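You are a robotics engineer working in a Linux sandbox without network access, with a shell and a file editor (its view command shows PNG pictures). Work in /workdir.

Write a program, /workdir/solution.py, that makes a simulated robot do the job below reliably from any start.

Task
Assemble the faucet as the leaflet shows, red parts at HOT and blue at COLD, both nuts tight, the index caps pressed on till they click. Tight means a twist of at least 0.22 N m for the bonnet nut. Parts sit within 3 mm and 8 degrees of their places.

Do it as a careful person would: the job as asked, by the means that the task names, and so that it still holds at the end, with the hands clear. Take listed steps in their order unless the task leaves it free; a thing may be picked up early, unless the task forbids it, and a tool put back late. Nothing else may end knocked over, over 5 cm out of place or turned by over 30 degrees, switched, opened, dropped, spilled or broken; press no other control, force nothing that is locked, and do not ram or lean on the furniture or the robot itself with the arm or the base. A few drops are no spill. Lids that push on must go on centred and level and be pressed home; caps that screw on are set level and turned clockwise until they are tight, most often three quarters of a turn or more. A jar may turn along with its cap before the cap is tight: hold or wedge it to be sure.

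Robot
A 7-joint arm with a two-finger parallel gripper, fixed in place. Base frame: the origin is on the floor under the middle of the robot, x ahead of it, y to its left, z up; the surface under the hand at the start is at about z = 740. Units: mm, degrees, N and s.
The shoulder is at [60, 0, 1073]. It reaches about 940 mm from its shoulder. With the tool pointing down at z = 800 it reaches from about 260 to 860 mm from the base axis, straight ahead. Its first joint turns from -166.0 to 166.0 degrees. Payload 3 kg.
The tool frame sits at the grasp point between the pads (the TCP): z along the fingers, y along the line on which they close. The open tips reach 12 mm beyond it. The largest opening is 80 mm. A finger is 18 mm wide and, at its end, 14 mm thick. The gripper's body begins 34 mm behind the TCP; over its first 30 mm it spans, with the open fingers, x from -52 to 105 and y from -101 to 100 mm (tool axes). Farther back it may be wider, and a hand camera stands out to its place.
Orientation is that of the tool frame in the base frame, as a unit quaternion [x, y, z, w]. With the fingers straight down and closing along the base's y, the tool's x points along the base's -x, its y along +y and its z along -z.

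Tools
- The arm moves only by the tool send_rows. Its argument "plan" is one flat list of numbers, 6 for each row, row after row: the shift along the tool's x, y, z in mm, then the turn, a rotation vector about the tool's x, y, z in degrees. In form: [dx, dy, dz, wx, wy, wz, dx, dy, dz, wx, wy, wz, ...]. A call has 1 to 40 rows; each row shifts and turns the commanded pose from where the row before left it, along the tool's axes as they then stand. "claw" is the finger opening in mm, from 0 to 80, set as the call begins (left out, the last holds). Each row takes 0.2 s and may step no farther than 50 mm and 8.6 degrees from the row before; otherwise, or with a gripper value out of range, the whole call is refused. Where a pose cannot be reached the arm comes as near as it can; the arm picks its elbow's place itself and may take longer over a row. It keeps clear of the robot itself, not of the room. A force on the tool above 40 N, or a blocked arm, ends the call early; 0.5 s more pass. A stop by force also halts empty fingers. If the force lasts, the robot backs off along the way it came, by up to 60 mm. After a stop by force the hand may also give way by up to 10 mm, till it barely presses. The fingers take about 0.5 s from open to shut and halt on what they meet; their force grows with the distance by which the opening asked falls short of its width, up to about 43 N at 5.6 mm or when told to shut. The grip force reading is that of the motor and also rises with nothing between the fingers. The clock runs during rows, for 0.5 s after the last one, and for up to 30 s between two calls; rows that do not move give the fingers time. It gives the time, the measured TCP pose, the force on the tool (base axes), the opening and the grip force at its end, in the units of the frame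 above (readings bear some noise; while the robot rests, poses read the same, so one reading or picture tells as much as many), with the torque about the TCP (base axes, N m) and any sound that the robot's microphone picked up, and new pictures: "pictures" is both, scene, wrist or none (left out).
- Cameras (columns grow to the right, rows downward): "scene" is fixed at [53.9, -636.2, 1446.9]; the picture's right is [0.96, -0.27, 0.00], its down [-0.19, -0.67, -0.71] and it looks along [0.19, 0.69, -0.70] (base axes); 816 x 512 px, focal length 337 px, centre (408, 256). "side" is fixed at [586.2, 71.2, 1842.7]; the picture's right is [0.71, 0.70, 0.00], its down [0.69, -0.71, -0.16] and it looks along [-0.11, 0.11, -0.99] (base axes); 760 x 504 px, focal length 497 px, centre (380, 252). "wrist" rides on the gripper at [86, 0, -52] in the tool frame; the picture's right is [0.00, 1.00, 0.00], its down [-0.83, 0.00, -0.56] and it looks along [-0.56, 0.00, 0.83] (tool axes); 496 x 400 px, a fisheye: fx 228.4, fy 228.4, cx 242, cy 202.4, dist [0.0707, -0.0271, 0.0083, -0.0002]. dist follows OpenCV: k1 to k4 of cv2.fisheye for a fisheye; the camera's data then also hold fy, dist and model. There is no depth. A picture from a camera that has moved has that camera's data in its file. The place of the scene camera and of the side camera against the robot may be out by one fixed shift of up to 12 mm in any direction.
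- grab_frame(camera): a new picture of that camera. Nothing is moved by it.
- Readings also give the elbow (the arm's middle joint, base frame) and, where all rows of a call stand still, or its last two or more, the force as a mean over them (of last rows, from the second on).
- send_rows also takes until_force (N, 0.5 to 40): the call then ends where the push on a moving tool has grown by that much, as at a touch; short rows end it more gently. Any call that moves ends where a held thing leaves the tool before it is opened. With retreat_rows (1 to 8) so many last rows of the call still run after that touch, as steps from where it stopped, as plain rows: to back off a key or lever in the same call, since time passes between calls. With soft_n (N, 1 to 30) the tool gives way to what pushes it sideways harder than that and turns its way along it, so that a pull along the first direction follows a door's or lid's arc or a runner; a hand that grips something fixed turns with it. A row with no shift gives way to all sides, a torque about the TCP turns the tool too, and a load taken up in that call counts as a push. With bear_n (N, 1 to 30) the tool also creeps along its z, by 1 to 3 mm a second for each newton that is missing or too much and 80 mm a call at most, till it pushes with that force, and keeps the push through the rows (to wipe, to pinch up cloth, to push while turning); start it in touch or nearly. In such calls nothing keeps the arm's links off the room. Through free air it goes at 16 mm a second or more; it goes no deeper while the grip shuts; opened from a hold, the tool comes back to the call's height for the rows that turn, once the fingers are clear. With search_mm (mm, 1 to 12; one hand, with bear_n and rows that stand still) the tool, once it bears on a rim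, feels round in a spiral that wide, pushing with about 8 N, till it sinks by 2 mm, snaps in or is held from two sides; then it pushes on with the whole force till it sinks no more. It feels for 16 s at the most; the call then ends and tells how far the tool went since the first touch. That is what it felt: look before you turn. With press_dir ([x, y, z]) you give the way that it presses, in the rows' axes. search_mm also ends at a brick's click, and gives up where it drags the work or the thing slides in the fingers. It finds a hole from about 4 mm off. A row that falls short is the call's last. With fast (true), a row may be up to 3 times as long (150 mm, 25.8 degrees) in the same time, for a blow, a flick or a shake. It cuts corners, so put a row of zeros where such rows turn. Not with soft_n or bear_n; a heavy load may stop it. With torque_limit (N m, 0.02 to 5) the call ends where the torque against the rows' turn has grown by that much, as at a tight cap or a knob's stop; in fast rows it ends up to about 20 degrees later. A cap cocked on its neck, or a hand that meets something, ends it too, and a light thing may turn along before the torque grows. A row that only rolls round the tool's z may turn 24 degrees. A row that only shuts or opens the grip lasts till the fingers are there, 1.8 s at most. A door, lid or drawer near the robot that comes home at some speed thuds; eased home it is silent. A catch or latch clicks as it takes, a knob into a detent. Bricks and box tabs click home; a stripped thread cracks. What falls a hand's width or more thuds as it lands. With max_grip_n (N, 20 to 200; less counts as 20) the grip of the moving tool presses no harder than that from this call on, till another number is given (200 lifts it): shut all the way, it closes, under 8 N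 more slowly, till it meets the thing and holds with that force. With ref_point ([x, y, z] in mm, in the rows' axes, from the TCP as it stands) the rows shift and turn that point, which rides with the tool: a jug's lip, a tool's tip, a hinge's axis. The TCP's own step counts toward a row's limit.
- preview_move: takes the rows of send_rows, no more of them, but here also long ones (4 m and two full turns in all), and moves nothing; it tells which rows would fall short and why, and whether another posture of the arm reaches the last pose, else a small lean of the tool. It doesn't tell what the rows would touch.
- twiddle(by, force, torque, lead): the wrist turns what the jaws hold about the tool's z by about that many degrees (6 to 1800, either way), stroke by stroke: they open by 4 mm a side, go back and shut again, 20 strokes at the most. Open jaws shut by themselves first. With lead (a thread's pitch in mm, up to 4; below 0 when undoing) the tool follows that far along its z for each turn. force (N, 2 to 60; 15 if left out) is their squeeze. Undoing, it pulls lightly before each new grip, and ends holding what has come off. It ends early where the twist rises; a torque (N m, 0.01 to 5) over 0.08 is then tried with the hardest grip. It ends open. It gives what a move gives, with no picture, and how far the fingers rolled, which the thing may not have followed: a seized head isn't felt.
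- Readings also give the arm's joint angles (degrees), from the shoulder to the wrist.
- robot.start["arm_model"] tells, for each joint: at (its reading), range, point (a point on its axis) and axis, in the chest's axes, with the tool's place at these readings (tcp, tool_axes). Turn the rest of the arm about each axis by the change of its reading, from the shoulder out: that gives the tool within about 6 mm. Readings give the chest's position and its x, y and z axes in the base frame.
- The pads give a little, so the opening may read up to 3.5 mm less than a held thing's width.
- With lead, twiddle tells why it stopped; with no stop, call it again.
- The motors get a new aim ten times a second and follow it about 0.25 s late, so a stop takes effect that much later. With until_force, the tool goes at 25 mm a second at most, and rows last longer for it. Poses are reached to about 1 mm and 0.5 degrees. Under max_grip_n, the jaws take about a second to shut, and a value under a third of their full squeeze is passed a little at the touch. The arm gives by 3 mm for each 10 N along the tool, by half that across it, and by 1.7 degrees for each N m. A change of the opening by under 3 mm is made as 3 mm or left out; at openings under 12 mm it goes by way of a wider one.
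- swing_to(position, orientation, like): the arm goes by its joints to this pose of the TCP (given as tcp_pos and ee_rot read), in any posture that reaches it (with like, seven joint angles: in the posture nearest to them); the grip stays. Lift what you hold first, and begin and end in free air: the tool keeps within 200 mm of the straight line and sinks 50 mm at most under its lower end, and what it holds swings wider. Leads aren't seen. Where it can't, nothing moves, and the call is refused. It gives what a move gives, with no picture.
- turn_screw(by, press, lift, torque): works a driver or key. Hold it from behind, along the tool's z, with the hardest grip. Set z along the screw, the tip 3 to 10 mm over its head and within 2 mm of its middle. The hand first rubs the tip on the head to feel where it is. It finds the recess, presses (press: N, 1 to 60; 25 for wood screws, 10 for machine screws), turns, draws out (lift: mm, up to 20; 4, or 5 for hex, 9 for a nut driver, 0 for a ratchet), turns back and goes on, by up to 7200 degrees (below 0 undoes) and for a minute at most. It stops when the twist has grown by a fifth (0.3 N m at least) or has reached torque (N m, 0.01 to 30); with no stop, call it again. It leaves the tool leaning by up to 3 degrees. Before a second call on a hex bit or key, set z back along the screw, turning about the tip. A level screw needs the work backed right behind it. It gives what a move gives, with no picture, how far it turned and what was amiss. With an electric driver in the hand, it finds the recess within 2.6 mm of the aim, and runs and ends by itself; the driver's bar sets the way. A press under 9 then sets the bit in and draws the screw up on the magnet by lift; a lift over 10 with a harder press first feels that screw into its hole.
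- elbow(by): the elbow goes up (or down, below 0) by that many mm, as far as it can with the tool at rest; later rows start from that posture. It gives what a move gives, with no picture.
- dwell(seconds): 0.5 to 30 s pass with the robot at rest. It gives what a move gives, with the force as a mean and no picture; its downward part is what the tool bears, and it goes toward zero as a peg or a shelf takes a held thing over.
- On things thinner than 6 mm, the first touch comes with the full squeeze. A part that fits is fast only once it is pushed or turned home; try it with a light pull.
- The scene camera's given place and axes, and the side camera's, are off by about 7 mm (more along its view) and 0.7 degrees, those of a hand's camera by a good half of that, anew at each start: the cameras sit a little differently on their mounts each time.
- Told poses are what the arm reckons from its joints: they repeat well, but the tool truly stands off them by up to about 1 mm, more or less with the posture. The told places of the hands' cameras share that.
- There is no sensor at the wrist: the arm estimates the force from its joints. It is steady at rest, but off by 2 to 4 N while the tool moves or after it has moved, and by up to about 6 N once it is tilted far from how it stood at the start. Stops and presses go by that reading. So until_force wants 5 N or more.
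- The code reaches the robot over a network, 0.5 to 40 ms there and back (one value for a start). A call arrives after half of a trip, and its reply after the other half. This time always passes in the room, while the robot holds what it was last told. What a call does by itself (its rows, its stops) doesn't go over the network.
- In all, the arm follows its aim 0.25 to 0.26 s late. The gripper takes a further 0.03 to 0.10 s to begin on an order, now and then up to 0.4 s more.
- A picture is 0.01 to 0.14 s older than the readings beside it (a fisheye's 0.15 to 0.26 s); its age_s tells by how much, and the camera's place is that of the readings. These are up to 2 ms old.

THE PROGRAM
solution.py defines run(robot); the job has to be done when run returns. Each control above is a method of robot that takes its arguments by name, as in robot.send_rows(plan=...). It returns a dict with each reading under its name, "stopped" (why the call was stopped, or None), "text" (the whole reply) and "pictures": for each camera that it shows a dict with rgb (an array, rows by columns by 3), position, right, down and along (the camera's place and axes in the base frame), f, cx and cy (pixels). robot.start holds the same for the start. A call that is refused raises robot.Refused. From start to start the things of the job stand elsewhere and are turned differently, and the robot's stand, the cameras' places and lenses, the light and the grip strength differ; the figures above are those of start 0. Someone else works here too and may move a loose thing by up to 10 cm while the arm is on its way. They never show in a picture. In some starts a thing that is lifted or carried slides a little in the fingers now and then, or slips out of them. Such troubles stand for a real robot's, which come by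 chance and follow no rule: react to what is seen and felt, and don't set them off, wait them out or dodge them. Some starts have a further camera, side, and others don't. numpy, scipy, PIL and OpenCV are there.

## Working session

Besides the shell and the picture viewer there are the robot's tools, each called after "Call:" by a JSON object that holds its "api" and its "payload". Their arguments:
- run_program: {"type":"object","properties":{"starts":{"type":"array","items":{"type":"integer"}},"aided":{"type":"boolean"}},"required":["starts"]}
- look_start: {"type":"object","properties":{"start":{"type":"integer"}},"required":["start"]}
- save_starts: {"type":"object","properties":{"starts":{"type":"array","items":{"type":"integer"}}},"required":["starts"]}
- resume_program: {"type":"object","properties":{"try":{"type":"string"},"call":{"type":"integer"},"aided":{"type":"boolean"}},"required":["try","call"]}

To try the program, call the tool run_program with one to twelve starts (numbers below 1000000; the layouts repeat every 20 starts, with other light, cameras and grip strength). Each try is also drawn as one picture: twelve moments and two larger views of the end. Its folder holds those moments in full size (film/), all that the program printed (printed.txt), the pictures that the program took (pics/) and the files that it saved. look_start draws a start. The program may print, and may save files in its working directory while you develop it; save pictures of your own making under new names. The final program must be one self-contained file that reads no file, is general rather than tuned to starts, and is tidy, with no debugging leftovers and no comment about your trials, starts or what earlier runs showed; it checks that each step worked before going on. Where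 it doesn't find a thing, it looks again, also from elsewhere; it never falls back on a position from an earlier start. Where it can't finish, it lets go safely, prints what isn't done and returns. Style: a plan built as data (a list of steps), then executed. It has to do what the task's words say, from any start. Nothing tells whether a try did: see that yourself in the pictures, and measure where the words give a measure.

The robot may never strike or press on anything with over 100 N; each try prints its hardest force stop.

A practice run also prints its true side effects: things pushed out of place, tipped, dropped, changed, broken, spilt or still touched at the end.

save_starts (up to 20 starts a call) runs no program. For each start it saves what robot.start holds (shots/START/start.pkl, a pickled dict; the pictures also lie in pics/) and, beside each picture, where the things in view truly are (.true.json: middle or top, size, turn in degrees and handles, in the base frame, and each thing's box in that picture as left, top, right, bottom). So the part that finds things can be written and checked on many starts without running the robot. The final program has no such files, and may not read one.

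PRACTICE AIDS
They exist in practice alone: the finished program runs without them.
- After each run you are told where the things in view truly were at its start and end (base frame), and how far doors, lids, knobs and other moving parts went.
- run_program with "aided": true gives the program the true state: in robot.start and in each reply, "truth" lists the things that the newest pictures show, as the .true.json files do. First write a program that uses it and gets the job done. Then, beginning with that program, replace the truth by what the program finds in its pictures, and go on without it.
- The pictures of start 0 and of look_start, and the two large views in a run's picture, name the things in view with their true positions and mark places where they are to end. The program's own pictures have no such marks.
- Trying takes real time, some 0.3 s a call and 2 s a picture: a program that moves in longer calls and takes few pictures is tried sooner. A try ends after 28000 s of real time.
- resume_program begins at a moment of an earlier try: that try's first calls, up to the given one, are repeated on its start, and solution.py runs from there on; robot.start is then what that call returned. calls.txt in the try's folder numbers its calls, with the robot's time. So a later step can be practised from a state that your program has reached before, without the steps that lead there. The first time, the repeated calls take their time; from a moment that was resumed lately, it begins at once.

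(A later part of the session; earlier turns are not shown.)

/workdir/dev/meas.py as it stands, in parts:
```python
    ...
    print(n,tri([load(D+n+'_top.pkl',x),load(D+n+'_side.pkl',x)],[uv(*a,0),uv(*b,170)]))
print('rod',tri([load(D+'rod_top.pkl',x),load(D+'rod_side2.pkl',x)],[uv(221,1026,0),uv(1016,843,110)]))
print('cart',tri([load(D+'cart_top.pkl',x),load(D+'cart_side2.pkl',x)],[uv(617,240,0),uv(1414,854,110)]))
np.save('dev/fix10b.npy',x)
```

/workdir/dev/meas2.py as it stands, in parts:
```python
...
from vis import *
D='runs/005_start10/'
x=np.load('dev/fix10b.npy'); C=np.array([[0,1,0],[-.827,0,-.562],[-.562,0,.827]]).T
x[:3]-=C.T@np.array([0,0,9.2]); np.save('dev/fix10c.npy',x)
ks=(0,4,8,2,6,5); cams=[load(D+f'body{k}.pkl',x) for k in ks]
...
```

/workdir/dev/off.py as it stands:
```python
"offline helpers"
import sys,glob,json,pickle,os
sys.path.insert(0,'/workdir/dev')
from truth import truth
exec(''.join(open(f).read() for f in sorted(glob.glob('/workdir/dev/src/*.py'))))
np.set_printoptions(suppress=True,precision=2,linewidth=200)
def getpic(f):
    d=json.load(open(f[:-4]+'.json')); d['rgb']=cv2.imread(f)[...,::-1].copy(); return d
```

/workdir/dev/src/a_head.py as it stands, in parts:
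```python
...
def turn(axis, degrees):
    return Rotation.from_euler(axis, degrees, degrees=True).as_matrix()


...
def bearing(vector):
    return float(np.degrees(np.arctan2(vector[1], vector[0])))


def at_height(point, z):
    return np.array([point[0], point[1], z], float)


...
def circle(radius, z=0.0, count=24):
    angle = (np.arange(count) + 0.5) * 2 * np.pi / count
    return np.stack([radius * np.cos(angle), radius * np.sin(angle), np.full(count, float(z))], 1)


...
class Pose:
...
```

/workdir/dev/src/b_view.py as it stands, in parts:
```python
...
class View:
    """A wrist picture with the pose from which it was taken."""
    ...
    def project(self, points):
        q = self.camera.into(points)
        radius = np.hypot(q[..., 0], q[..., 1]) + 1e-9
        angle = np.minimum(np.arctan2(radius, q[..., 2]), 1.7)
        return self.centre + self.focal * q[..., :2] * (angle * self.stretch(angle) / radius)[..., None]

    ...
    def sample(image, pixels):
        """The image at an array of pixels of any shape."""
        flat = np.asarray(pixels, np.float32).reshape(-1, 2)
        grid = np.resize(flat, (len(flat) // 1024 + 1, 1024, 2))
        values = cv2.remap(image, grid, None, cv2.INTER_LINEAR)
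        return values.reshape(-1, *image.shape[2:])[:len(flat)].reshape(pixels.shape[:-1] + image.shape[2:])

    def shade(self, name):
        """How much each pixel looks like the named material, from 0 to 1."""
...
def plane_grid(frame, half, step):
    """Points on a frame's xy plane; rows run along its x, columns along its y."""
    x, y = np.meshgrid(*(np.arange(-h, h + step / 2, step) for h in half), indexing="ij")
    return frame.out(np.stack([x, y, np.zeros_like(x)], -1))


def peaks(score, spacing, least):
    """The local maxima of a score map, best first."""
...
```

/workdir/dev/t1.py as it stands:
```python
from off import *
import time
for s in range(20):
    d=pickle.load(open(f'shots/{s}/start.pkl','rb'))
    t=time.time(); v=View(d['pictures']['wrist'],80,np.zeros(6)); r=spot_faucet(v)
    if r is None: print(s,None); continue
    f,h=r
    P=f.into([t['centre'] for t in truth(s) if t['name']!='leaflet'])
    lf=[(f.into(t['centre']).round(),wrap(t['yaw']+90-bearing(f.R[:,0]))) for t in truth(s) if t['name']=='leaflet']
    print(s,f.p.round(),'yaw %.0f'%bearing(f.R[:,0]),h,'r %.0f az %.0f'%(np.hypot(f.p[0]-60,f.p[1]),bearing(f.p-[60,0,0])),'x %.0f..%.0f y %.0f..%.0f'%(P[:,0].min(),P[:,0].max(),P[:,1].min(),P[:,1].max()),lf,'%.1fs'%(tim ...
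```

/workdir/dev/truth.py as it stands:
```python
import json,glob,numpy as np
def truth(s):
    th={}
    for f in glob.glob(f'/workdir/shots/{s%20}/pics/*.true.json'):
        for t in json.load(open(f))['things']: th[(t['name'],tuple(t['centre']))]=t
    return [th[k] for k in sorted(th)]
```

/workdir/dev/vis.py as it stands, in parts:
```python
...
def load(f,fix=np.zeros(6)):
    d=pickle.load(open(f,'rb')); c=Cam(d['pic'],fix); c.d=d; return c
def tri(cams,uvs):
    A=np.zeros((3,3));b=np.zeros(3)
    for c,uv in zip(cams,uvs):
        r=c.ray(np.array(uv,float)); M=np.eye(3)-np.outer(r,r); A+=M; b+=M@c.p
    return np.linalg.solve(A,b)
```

View /workdir/dev/v.png

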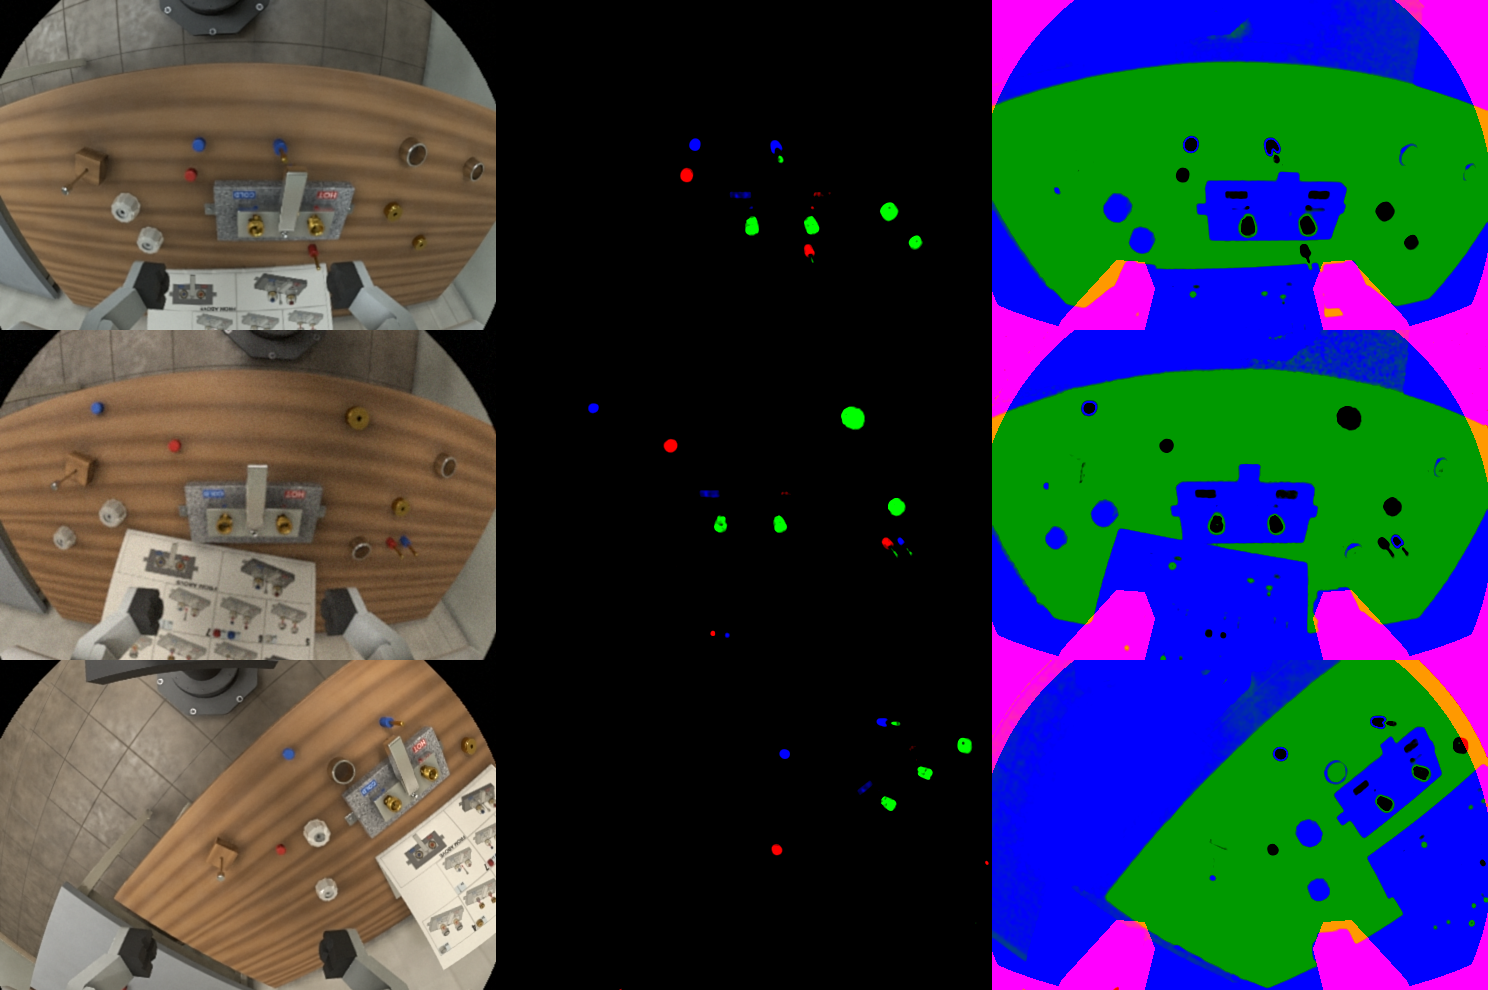

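```bash
cd /workdir; cat > dev/src/c_faucet.py <<'E'
# ---------------------------------------------------------------- the faucet

def spot_faucet(view):
    """The faucet's frame and its HOT side (+1 or -1 along y) as one picture shows them, or None."""
    grid = plane_grid(Pose(at_height(view.camera.p, NECK_TOP - 6)), (800, 800), 4)
    brass = cv2.GaussianBlur(view.sample(view.shade("brass") * view.clear, view.project(grid)), (0, 0), 2.0)
    spots = [at_height(grid[cell], SLAB_TOP) for cell in peaks(brass, 9, 0.25)[:16]]
    local = plane_grid(Pose(np.zeros(3)), (84, 150), 6).reshape(-1, 3)
    margin = np.max(np.abs(local[:, :2]) - SLAB_HALF, 1)
    label = plane_grid(Pose(np.array([LABEL_X, LABEL_Y, 0])), (8, 16), 2).reshape(-1, 3)
    zones = ((view.shade("grey"), margin < -4, 0.7), (view.shade("wood"), margin > 14, 0.4))
    warmth = view.colour[..., 0] - view.colour[..., 1]
    best, best_score = None, 1.2
    for left in spots:
        for right in spots:
            if abs(np.linalg.norm(left - right) - 2 * NECK_Y) > 14:
                continue
            frame = Pose((left + right) / 2, turn("z", bearing(left - right) - 90))
            pixels = view.project(frame.out(local))
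            seen = view.sample(view.clear, pixels) > 0.5
            if any(seen[zone].mean() < share for _, zone, share in zones):
                continue
            labels = view.project(frame.out([label, label * [1, -1, 1]]))
            contrast = np.subtract(*view.sample(warmth, labels).mean(1))
            score = abs(contrast) + sum(view.sample(shade, pixels[zone & seen]).mean() for shade, zone, _ in zones)
            if abs(contrast) > 0.25 and view.sample(view.clear, labels).mean() > 0.9 and score > best_score:
                best, best_score = (frame, int(np.sign(contrast))), score
    return best


E
python3 dev/t1.py
```

```text
0 [581. 192. 765.] yaw 0 1 r 555 az 20 x -121..111 y -342..426 [] 0.1s
1 [ 581. -112.  765.] yaw 0 1 r 533 az -12 x -198..94 y -442..400 [(array([190., -77., 108.]), -13.0)] 0.0s
2 [380. 509. 765.] yaw -137 1 r 602 az 58 x -132..200 y -344..374 [] 0.0s
3 None
4 [729.  52. 765.] yaw -180 1 r 671 az 4 x -165..158 y -304..404 [] 0.0s
5 [359. 475. 765.] yaw 45 1 r 561 az 58 x -190..113 y -373..425 [] 0.0s
6 None
7 [559. 335. 765.] yaw 45 1 r 601 az 34 x -149..218 y -366..255 [] 0.0s
8 None
9 [347. 480. 765.] yaw 45 1 r 559 az 59 x -175..92 y -369..294 [] 0.0s
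10 [582. 144. 765.] yaw 0 1 r 542 az 15 x -156..109 y -343..376 [] 0.0s
11 [639.  92. 765.] yaw 0 1 r 586 az 9 x -203..87 y -396..372 [] 0.0s
12 [ 523. -387.  765.] yaw -48 1 r 603 az -40 x -205..108 y -358..333 [] 0.0s
13 [486. 479. 765.] yaw 45 1 r 641 az 48 x -159..122 y -357..244 [] 0.0s
14 None
15 [636. 139. 765.] yaw 2 1 r 592 az 14 x -208..85 y -426..361 [] 0.0s
16 [583. 136. 765.] yaw 0 1 r 541 az 15 x -163..105 y -308..356 [] 0.0s
17 [319. 517. 765.] yaw 45 1 r 578 az 63 x -192..139 y -310..370 [(array([279., -37., 108.]), 9.999999999999972)] 0.0s
18 None
19 [316. 583. 765.] yaw 47 1 r 637 az 66 x -175..124 y -301..353 [] 0.0s
```

```bash
cd /workdir; cat > dev/t3.py <<'E'
from off import *
m=np.load('dev/fix10c.npy')
def V(f): 
    d=pickle.load(open(f,'rb')); return View(d['pic'],d['opening'],m)
D='runs/005_start10/'
def symc(v,c,z,R):
    from scipy.optimize import minimize
    rr=np.arange(1,R,.4); ring=np.array([circle(r,0,48) for r in rr])
    def cost(x):
        s=v.sample(v.colour,v.project(ring+[x[0],x[1],z]))*[1,1,.5]; return s.var(1).sum()
    return minimize(cost,c,method='Nelder-Mead',options=dict(initial_simplex=np.array(c)+[[0,0],[1,0],[0,1]],xatol=.01,fatol=1e-9)).x
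tiles=[]
for n,top,side,c,z,R,rc,foot in [('nut',D+'nut_top',D+'nut_side',(631,412),760,21,18,740),('collar',D+'collar_top',D+'collar_side',(443,520),766,25,22.5,740),('cap',D+'cap_top',D+'cap_side',(487,-61),755,12,9.7,740),('cart',D+'cart_top',D+'cart_side2',(473,426),762,12,9.5,740),('rod',D+'rod_top',D+'rod_side2',(619,-199),836,9,7,800),('knob','runs/004_start10/knob_top',None,(426,70),774,28,25,740),('neck',D+'body0',None,(591,89),799.5,17,14,0)]:
    v=V(top+'.pkl'); c=symc(v,np.array(c,float),z,R)
    rr=np.arange(0,R,.1); prof=v.sample(v.rgb,v.project(np.array([circle(r,0,72) for r in rr])+[*c,z])).mean(1)
    g=np.linalg.norm(np.gradient(cv2.GaussianBlur(np.log(prof+8),(1,0),0.01,sigmaY=1.5),axis=0),axis=1)
    print(n,c,v.camera.p,'edges r',[(round(rr[i],1),round(g[i]*100,1)) for i in range(1,len(g)-1) if g[i]>g[i-1] and g[i]>g[i+1] and g[i]>.008])
    if side:
        v=V(side+'.pkl'); a=np.radians(bearing(v.camera.p[:2]-c)+np.arange(-100,100,.6)); h=np.arange(42,-4,-.1)
        A,H=np.meshgrid(a,h); P=np.stack([c[0]+rc*np.cos(A),c[1]+rc*np.sin(A),H+foot],-1)
        t=v.sample(v.rgb,v.project(P)).clip(0,255).astype(np.uint8).copy()
        t=(255*(t/255.)**.7).astype(np.uint8)
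        for k in range(0,42,2):
            y=int((42-k)/.1); cv2.line(t,(160,y),(172,y),(0,255,0),1); cv2.putText(t,str(k),(175,y+4),0,.35,(0,255,0),1)
        tiles.append(t)
cv2.imwrite('dev/v.png',np.hstack(tiles)[...,::-1])
# spout tip
from vis import tri,load
a=[load(f'runs/004_start10/{n}.pkl',m) for n in ('cart_side','nut_top','nut_side')]
def uv(px,py,v0): return (142+199-((px%500)+.5)/2.5+.5, v0+199-((py%500)+.5)/2.5+.5)
print('tip',tri(a,[uv(1410,612,170),uv(864,1098,0),uv(848,1787,170)]),tri(a,[uv(1417,652,170),uv(870,1172,0),uv(852,1838,170)]))
E
python3 dev/t3.py
```

```text
nut [632.18 412.02] [631.27 413.82 845.59] edges r [(np.float64(0.4), np.float32(1.1)), (np.float64(0.9), np.float32(1.9)), (np.float64(1.9), np.float32(2.8)), (np.float64(2.9), np.float32(1.0)), (np.float64(3.5), np.float32(1.1)), (np.float64(4.8), np.float32(41.5)), (np.float64(5.7), np.float32(3.4)), (np.float64(17.2), np.float32(1.0)), (np.float64(17.8), np.float32(4.5)), (np.float64(18.3), np.float32(5.9)), (np.float64(20.3), np.float32(0.8))]
collar [516.65 545.2 ] [443.67 521.72 845.39] edges r []
cap [487.86 -60.87] [488.36 -58.88 910.19] edges r [(np.float64(7.9), np.float32(2.5)), (np.float64(9.2), np.float32(3.0))]
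cart [474.3  425.27] [473.77 427.92 880.29] edges r [(np.float64(4.7), np.float32(0.9)), (np.float64(6.2), np.float32(3.4)), (np.float64(9.6), np.float32(2.6))]
rod [ 619.81 -198.73] [ 617.66 -196.18  911.99] edges r [(np.float64(0.5), np.float32(2.1)), (np.float64(1.8), np.float32(0.9)), (np.float64(4.2), np.float32(1.3)), (np.float64(4.9), np.float32(23.6)), (np.float64(5.8), np.float32(0.8)), (np.float64(6.9), np.float32(6.2))]
knob [426.78  69.75] [425.85  69.37 886.19] edges r [(np.float64(0.8), np.float32(1.4)), (np.float64(2.2), np.float32(5.6)), (np.float64(3.2), np.float32(34.4)), (np.float64(7.3), np.float32(1.8)), (np.float64(8.9), np.float32(1.1)), (np.float64(10.2), np.float32(10.8)), (np.float64(12.3), np.float32(1.1)), (np.float64(15.5), np.float32(1.7)), (np.float64(19.6), np.float32(2.6)), (np.float64(22.4), np.float32(6.5))]
neck [591.47  89.17] [603.4   89.18 930.09] edges r [(np.float64(4.1), np.float32(1.6)), (np.float64(6.1), np.float32(3.2)), (np.float64(7.7), np.float32(3.6)), (np.float64(9.1), np.float32(5.7)), (np.float64(10.2), np.float32(6.0)), (np.float64(11.9), np.float32(3.0)), (np.float64(13.3), np.float32(9.0)), (np.float64(14.3), np.float32(9.2)), (np.float64(16.4), np.float32(1.5))]
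tip [480.24 127.57 813.31] [479.5  152.57 810.48]
```

View /workdir/dev/v.png

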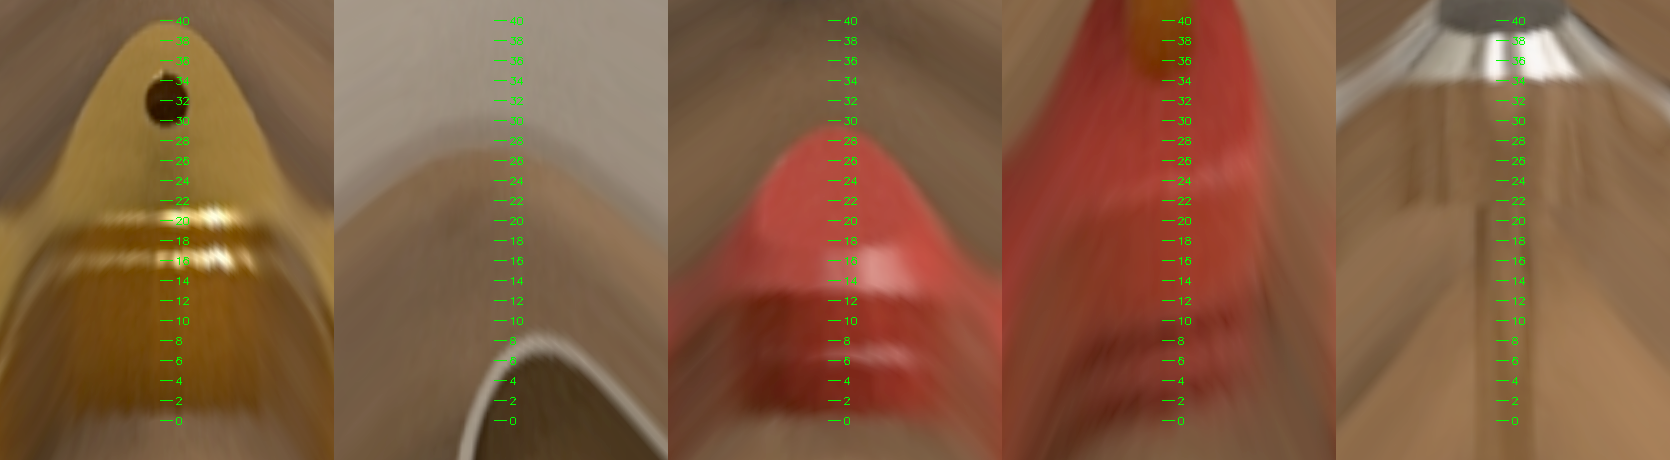

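```bash
cd /workdir; ls; ls dev dev/src; cat dev/src/a_head.py dev/src/b_view.py dev/src/c_faucet.py
```

```text
dev
pics
runs
shots
solution.py
start0
dev:
ba.py
crop.py
e1.py
e10.py
e2.py
e3.py
e4.py
e5.py
e6.py
e7.py
e8.py
e9.py
fix10.npy
fix10b.npy
fix10c.npy
lib.py
m0.png
m1.png
meas.py
meas2.py
mont.py
off.py
src
t1.py
t2.py
t3.py
tab.py
truth.py
v.png
v2.png
vis.py

dev/src:
a_head.py
b_view.py
c_faucet.py
"""Assemble a two-handle faucet from the loose parts on the table, as its leaflet shows.

The wrist camera finds the faucet, calibrates its own mount on the granite slab and maps
the table. PLAN then lists the parts in the leaflet's order. Each one is measured from
close by, gripped, watched in the hand, fitted by feel and checked in its place.
Units: mm, degrees, N and N m, in the robot's base frame.
"""
from dataclasses import dataclass, field

import cv2
import numpy as np
from scipy.optimize import least_squares
from scipy.spatial.transform import Rotation

TABLE = 740.0
UP = np.array([0.0, 0.0, 1.0])

# The faucet's own frame has x towards the leaflet, and y along the two valve necks.
SLAB_TOP, SLAB_HALF = TABLE + 25, (60.0, 120.0)
DECK_TOP, DECK_HALF = TABLE + 47, (28.0, 83.0)
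NECK_TOP, NECK_Y = TABLE + 59.5, 51.0
LABEL_X, LABEL_Y = -46.0, 70.5
ROD_HOLE_X = 19.3


class Failed(Exception):
    """A step could not be done."""


def turn(axis, degrees):
    return Rotation.from_euler(axis, degrees, degrees=True).as_matrix()


def wrap(degrees):
    return (degrees + 180.0) % 360.0 - 180.0


def bearing(vector):
    return float(np.degrees(np.arctan2(vector[1], vector[0])))


def at_height(point, z):
    return np.array([point[0], point[1], z], float)


def unit(vector):
    return vector / (np.linalg.norm(vector, axis=-1, keepdims=True) + 1e-9)


def ramp(value, low, high):
    """0 at `low`, 1 at `high`, and level beyond them."""
    return np.clip((value - low) / (high - low), 0.0, 1.0)


def circle(radius, z=0.0, count=24):
    angle = (np.arange(count) + 0.5) * 2 * np.pi / count
    return np.stack([radius * np.cos(angle), radius * np.sin(angle), np.full(count, float(z))], 1)


@dataclass
class Pose:
    p: np.ndarray
    R: np.ndarray = field(default_factory=lambda: np.eye(3))

    def __matmul__(self, other):
        return Pose(self.p + self.R @ other.p, self.R @ other.R)

    def inverse(self):
        return Pose(-self.R.T @ self.p, self.R.T)

    def out(self, points):
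        """Points of this frame, in the frame around it."""
        return np.asarray(points, float) @ self.R.T + self.p

    def into(self, points):
        return (np.asarray(points, float) - self.p) @ self.R

    def shifted(self, shift):
        return Pose(self.p + shift, self.R)

    def at_z(self, z):
        return Pose(at_height(self.p, z), self.R)

    @property
    def tilt(self):
        return float(np.degrees(np.arccos(np.clip(self.R[2, 2], -1, 1))))


def hand_axes(yaw, lean=0.0):
    """Fingers down, the camera looking along `yaw`; a lean swings the camera's side up."""
    return turn("z", yaw) @ turn("y", lean) @ np.diag([-1.0, 1.0, -1.0])


def hand_yaw(axes):
    return bearing([axes[1, 1], -axes[0, 1]])


# ---------------------------------------------------------------- pictures

CAMERA_AT = np.array([86.0, 0.0, -52.0])
CAMERA_AXES = Rotation.from_matrix([[0, -0.827, -0.562], [1, 0, 0], [0, -0.562, 0.827]]).as_matrix()


class View:
    """A wrist picture with the pose from which it was taken."""

    def __init__(self, picture, opening, mount, wood=None):
        self.focal = np.array([picture["f"], picture.get("fy", picture["f"])])
        self.centre = np.array([picture["cx"], picture["cy"]])
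        self.dist = np.array(picture["dist"], float)
        axes = np.array([picture["right"], picture["down"], picture["along"]]).T
        self.told = Pose(np.array(picture["position"], float), Rotation.from_matrix(axes).as_matrix())
        self.tool = self.told @ Pose(CAMERA_AT, CAMERA_AXES).inverse()
        self.set_mount(mount)
        self.rgb = np.asarray(picture["rgb"])[..., :3].astype(np.float32)
        log = np.log(cv2.GaussianBlur(self.rgb, (0, 0), 0.9) + 8)
        tint = log[..., [0, 2]] - log[..., [1]]
        self.clear = self.clear_of_hand(opening)
        if wood is None:
            warm = (tint[..., 0] - tint[..., 1] > 0.4) & (self.clear > 0)
            wood = np.median(tint[warm], 0) if warm.sum() > 2000 else np.array([0.3, -0.37])
        self.wood = wood
        self.colour = np.dstack([tint - wood, log.mean(2)]).astype(np.float32)

    def set_mount(self, mount):
        """Correct the told camera pose by a shift and a turn in the camera's axes."""
        self.camera = self.told @ Pose(mount[:3], Rotation.from_rotvec(mount[3:], degrees=True).as_matrix())

    def stretch(self, angle):
        return 1 + angle ** 2 * np.polyval(self.dist[::-1], angle ** 2)

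    def project(self, points):
        q = self.camera.into(points)
        radius = np.hypot(q[..., 0], q[..., 1]) + 1e-9
        angle = np.minimum(np.arctan2(radius, q[..., 2]), 1.7)
        return self.centre + self.focal * q[..., :2] * (angle * self.stretch(angle) / radius)[..., None]

    def ray(self, pixels):
        d = (np.asarray(pixels, float) - self.centre) / self.focal
        radius = np.hypot(d[..., 0], d[..., 1]) + 1e-9
        angle = radius
        for _ in range(8):
            angle = radius / self.stretch(angle)
        return np.concatenate([d * (np.sin(angle) / radius)[..., None], np.cos(angle)[..., None]], -1) @ self.camera.R.T

    def on_plane(self, pixels, z):
        ray = self.ray(pixels)
        return self.camera.p + ray * ((z - self.camera.p[2]) / np.minimum(ray[..., 2], -1e-3))[..., None]

    def clear_of_hand(self, opening):
        """1 where the picture shows the room, 0 at the hand and outside the lens's circle."""
        mask = np.zeros(self.rgb.shape[:2], np.uint8)
        cv2.circle(mask, tuple(int(c) for c in self.centre), int(1.13 * self.focal[0]), 1, -1)
        edge = self.project(self.tool.out([[30, y, -32] for y in range(-100, 101, 10)]))
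        body = np.vstack([edge, [[2000, edge[-1, 1]], [2000, 2000], [-2000, 2000], [-2000, edge[0, 1]]]])
        cv2.fillPoly(mask, [body.astype(np.int32)], 0)
        for side in (-1, 1):
            corners = [[x, side * (opening / 2 + y), z] for x in (-10, 10) for y, z in
                       ((0, 12), (14, 12), (0, -36), (27, -22), (27, -36))]
            hull = cv2.convexHull(self.project(self.tool.out(corners)).astype(np.int32))
            cv2.fillConvexPoly(mask, hull, 0)
        return mask.astype(np.float32)

    @staticmethod
    def sample(image, pixels):
        """The image at an array of pixels of any shape."""
        flat = np.asarray(pixels, np.float32).reshape(-1, 2)
        grid = np.resize(flat, (len(flat) // 1024 + 1, 1024, 2))
        values = cv2.remap(image, grid, None, cv2.INTER_LINEAR)
        return values.reshape(-1, *image.shape[2:])[:len(flat)].reshape(pixels.shape[:-1] + image.shape[2:])

    def shade(self, name):
        """How much each pixel looks like the named material, from 0 to 1."""
        red, blue, _ = np.moveaxis(self.colour, 2, 0)
        if name == "red":
            return ramp(red, 0.15, 0.4) * ramp(blue, -0.15, 0.05)
        if name == "blue":
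            return ramp(blue - red, 0.9, 1.3)
        if name == "brass":
            return ramp(-blue - 0.5 * red, 0.18, 0.4)
        grey = ramp(blue - red, 0.22, 0.4) * ramp(blue - red, 1.0, 0.8)
        return grey if name == "grey" else ramp(np.hypot(red, blue), 0.28, 0.14)


def plane_grid(frame, half, step):
    """Points on a frame's xy plane; rows run along its x, columns along its y."""
    x, y = np.meshgrid(*(np.arange(-h, h + step / 2, step) for h in half), indexing="ij")
    return frame.out(np.stack([x, y, np.zeros_like(x)], -1))


def peaks(score, spacing, least):
    """The local maxima of a score map, best first."""
    score = score.astype(np.float32)
    top = (score >= cv2.dilate(score, np.ones((spacing, spacing), np.uint8))) & (score > least)
    found = []
    for cell in sorted(map(tuple, np.argwhere(top)), key=lambda c: -score[c]):
        if all(max(abs(cell[0] - c[0]), abs(cell[1] - c[1])) > spacing // 2 for c in found):
            found.append(cell)
    return found


# ---------------------------------------------------------------- the faucet

def spot_faucet(view):
    """The faucet's frame and its HOT side (+1 or -1 along y) as one picture shows them, or None."""
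    grid = plane_grid(Pose(at_height(view.camera.p, NECK_TOP - 6)), (800, 800), 4)
    brass = cv2.GaussianBlur(view.sample(view.shade("brass") * view.clear, view.project(grid)), (0, 0), 2.0)
    spots = [at_height(grid[cell], SLAB_TOP) for cell in peaks(brass, 9, 0.25)[:16]]
    local = plane_grid(Pose(np.zeros(3)), (84, 150), 6).reshape(-1, 3)
    margin = np.max(np.abs(local[:, :2]) - SLAB_HALF, 1)
    label = plane_grid(Pose(np.array([LABEL_X, LABEL_Y, 0])), (8, 16), 2).reshape(-1, 3)
    zones = ((view.shade("grey"), margin < -4, 0.7), (view.shade("wood"), margin > 14, 0.4))
    warmth = view.colour[..., 0] - view.colour[..., 1]
    best, best_score = None, 1.2
    for left in spots:
        for right in spots:
            if abs(np.linalg.norm(left - right) - 2 * NECK_Y) > 14:
                continue
            frame = Pose((left + right) / 2, turn("z", bearing(left - right) - 90))
            pixels = view.project(frame.out(local))
            seen = view.sample(view.clear, pixels) > 0.5
            if any(seen[zone].mean() < share for _, zone, share in zones):
                continue
            labels = view.project(frame.out([label, label * [1, -1, 1]]))
            contrast = np.subtract(*view.sample(warmth, labels).mean(1))
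            score = abs(contrast) + sum(view.sample(shade, pixels[zone & seen]).mean() for shade, zone, _ in zones)
            if abs(contrast) > 0.25 and view.sample(view.clear, labels).mean() > 0.9 and score > best_score:
                best, best_score = (frame, int(np.sign(contrast))), score
    return best
```

```bash
cd /workdir; cat dev/lib.py; cat dev/e10.py; cat dev/off.py; cat dev/truth.py; cat dev/t1.py
```

```text
import numpy as np, cv2, pickle
from scipy.spatial.transform import Rotation as Rot
np.set_printoptions(suppress=True,precision=2,linewidth=200)
def Rdown(yaw):
    "tool pointing down; yaw 0: tool x = -base x"
    return Rot.from_euler('z',yaw,degrees=True).as_matrix()@np.diag([-1.,1,-1])
STD=('time_s','tcp_pos','ee_rot','ft_force','wrist_torque','opening','grasp_force','joint angles','elbow','joints allow','chest','mean force')
class Arm:
    def __init__(s,robot):
        s.r=robot; s.took(robot.start)
    def took(s,r,show=None):
        s.last=r; s.p=np.array(r['tcp_pos'],float); s.R=Rot.from_quat(r['ee_rot']).as_matrix()
        ex=[l for l in r['text'].split('\n') if not l.startswith(STD)]
        if show or ex: print(show or '',r['time_s'],s.p,'F',r.get('mean force',r['ft_force']),'T',r['wrist_torque'],'o',r['opening'],r['grasp_force'],'yaw %.1f'%s.yaw,' | '.join(ex))
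        return r
    @property
    def yaw(s): return np.degrees(np.arctan2(-s.R[1,0],-s.R[0,0]))
    def rows(s,p,R,step=45,astep=8):
        p=np.array(p,float)
        rv=Rot.from_matrix(s.R.T@R).as_rotvec()
        n=int(max(1,np.ceil(np.linalg.norm(p-s.p)/step),np.ceil(np.degrees(np.linalg.norm(rv))/astep)))
        out=[];Rc=s.R.copy()
        for i in range(n):
            out.append(list(Rc.T@(p-s.p)/n)+list(np.degrees(rv)/n))
            Rc=Rc@Rot.from_rotvec(rv/n).as_matrix()
        return out
    def send(s,rows,show=None,**kw):
        return s.took(s.r.send_rows(plan=[float(x) for r in rows for x in r],**kw),show)
    def go(s,p,yaw=None,step=45,astep=8,still=0,show=None,**kw):
        R=Rdown(s.yaw if yaw is None else yaw) if np.ndim(yaw)==0 else yaw
        return s.send(s.rows(p,R,step,astep)+[[0]*6]*still,show,**kw)
    def fine(s,p,yaw,show=False):
        s.go(p,yaw)
        for i in range(4):
            e=np.array(p)-s.p
            if show: print('   err',e,np.degrees(Rot.from_matrix(s.R.T@Rdown(yaw)).as_rotvec()))
            if np.abs(e).max()<0.16: break
            s.go(p,yaw)
    def grip(s,w,show=None,**kw): return s.send([[0]*6]*3,show,claw=w,**kw)
    def snap(s,name,cam='wrist'):
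        r=s.r.grab_frame(camera=cam)
        pic=r['pictures'][cam]
        pickle.dump(dict(pic=pic,tcp=s.last['tcp_pos'],q=s.last['ee_rot'],opening=s.last['opening'],truth=r.get('truth')),open(name+'.pkl','wb'))
        cv2.imwrite(name+'.png',pic['rgb'][...,::-1])
        s.truth=r.get('truth')
        return pic
    def tell(s,name):
        for t in s.truth or []:
            if name in t['name']: print('   TRUE',t)
def run(robot):
    a=Arm(robot)
    tx,ty=590.2,191
    def tell(n,tag):
        a.snap(n.split()[-1]+'_'+tag); print('   ',tag,[ (t['centre'],t['yaw'],t['tilt'],t['foot_top_z']) for t in a.truth if n in t['name'] and t['centre'][2]>780])
    for n,(x,y),yaw,gz,up,end,w in (('collar',(443,520),30,768,895,812,70),('knob',(662,-10),-20,766,900,830,70),('red index cap',(487,-61),0,756,900,840,40)):
        a.go([a.p[0],a.p[1],900]); a.go([x,y,900],yaw,claw=w); a.go([x,y,800],yaw); a.go([x,y,gz],yaw,step=10)
        a.grip(0,'grip'); a.go([x,y,up],yaw); a.go([tx,ty,up],0); a.go([tx,ty,up-10],0); tell(n,'over')
        a.go([tx,ty,end],0,step=4,until_force=6,show='ins'); tell(n,'in')
        a.grip(w,'open'); a.go([tx,ty,up],0); tell(n,'done')
    a.grip(0); a.go([tx,ty,850],0,step=2,until_force=5,show='touch')
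    for k in range(10):
        a.send([[0,0,1,0,0,0]],'press')
    a.go([tx,ty,900],0); a.go([tx,ty,900],0); a.grip(40); tell('red index cap','pressed'); tell('knob','pressed')
    x,y=617,-199
    a.go([x,y,900],0); a.go([x,y,829],0,step=15); a.grip(0,'grip'); a.snap('rod_grip'); a.go([x,y,900],0); tell('rod','lift')
    a.go([609.6,140.2,900],0); a.go([609.6,140.2,882],0); tell('rod','over')
    a.go([609.6,140.2,840],0,step=4,until_force=6,show='ins'); tell('rod','in')
    a.grip(30); a.go([609.6,140.2,920],0); tell('rod','done')
"offline helpers"
import sys,glob,json,pickle,os
sys.path.insert(0,'/workdir/dev')
from truth import truth
exec(''.join(open(f).read() for f in sorted(glob.glob('/workdir/dev/src/*.py'))))
np.set_printoptions(suppress=True,precision=2,linewidth=200)
def getpic(f):
    d=json.load(open(f[:-4]+'.json')); d['rgb']=cv2.imread(f)[...,::-1].copy(); return d
import json,glob,numpy as np
def truth(s):
    th={}
    for f in glob.glob(f'/workdir/shots/{s%20}/pics/*.true.json'):
        for t in json.load(open(f))['things']: th[(t['name'],tuple(t['centre']))]=t
    return [th[k] for k in sorted(th)]
from off import *
import time
for s in range(20):
    d=pickle.load(open(f'shots/{s}/start.pkl','rb'))
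    t=time.time(); v=View(d['pictures']['wrist'],80,np.zeros(6)); r=spot_faucet(v)
    if r is None: print(s,None); continue
    f,h=r
    P=f.into([t['centre'] for t in truth(s) if t['name']!='leaflet'])
    lf=[(f.into(t['centre']).round(),wrap(t['yaw']+90-bearing(f.R[:,0]))) for t in truth(s) if t['name']=='leaflet']
    print(s,f.p.round(),'yaw %.0f'%bearing(f.R[:,0]),h,'r %.0f az %.0f'%(np.hypot(f.p[0]-60,f.p[1]),bearing(f.p-[60,0,0])),'x %.0f..%.0f y %.0f..%.0f'%(P[:,0].min(),P[:,0].max(),P[:,1].min(),P[:,1].max()),lf,'%.1fs'%(time.time()-t))
```

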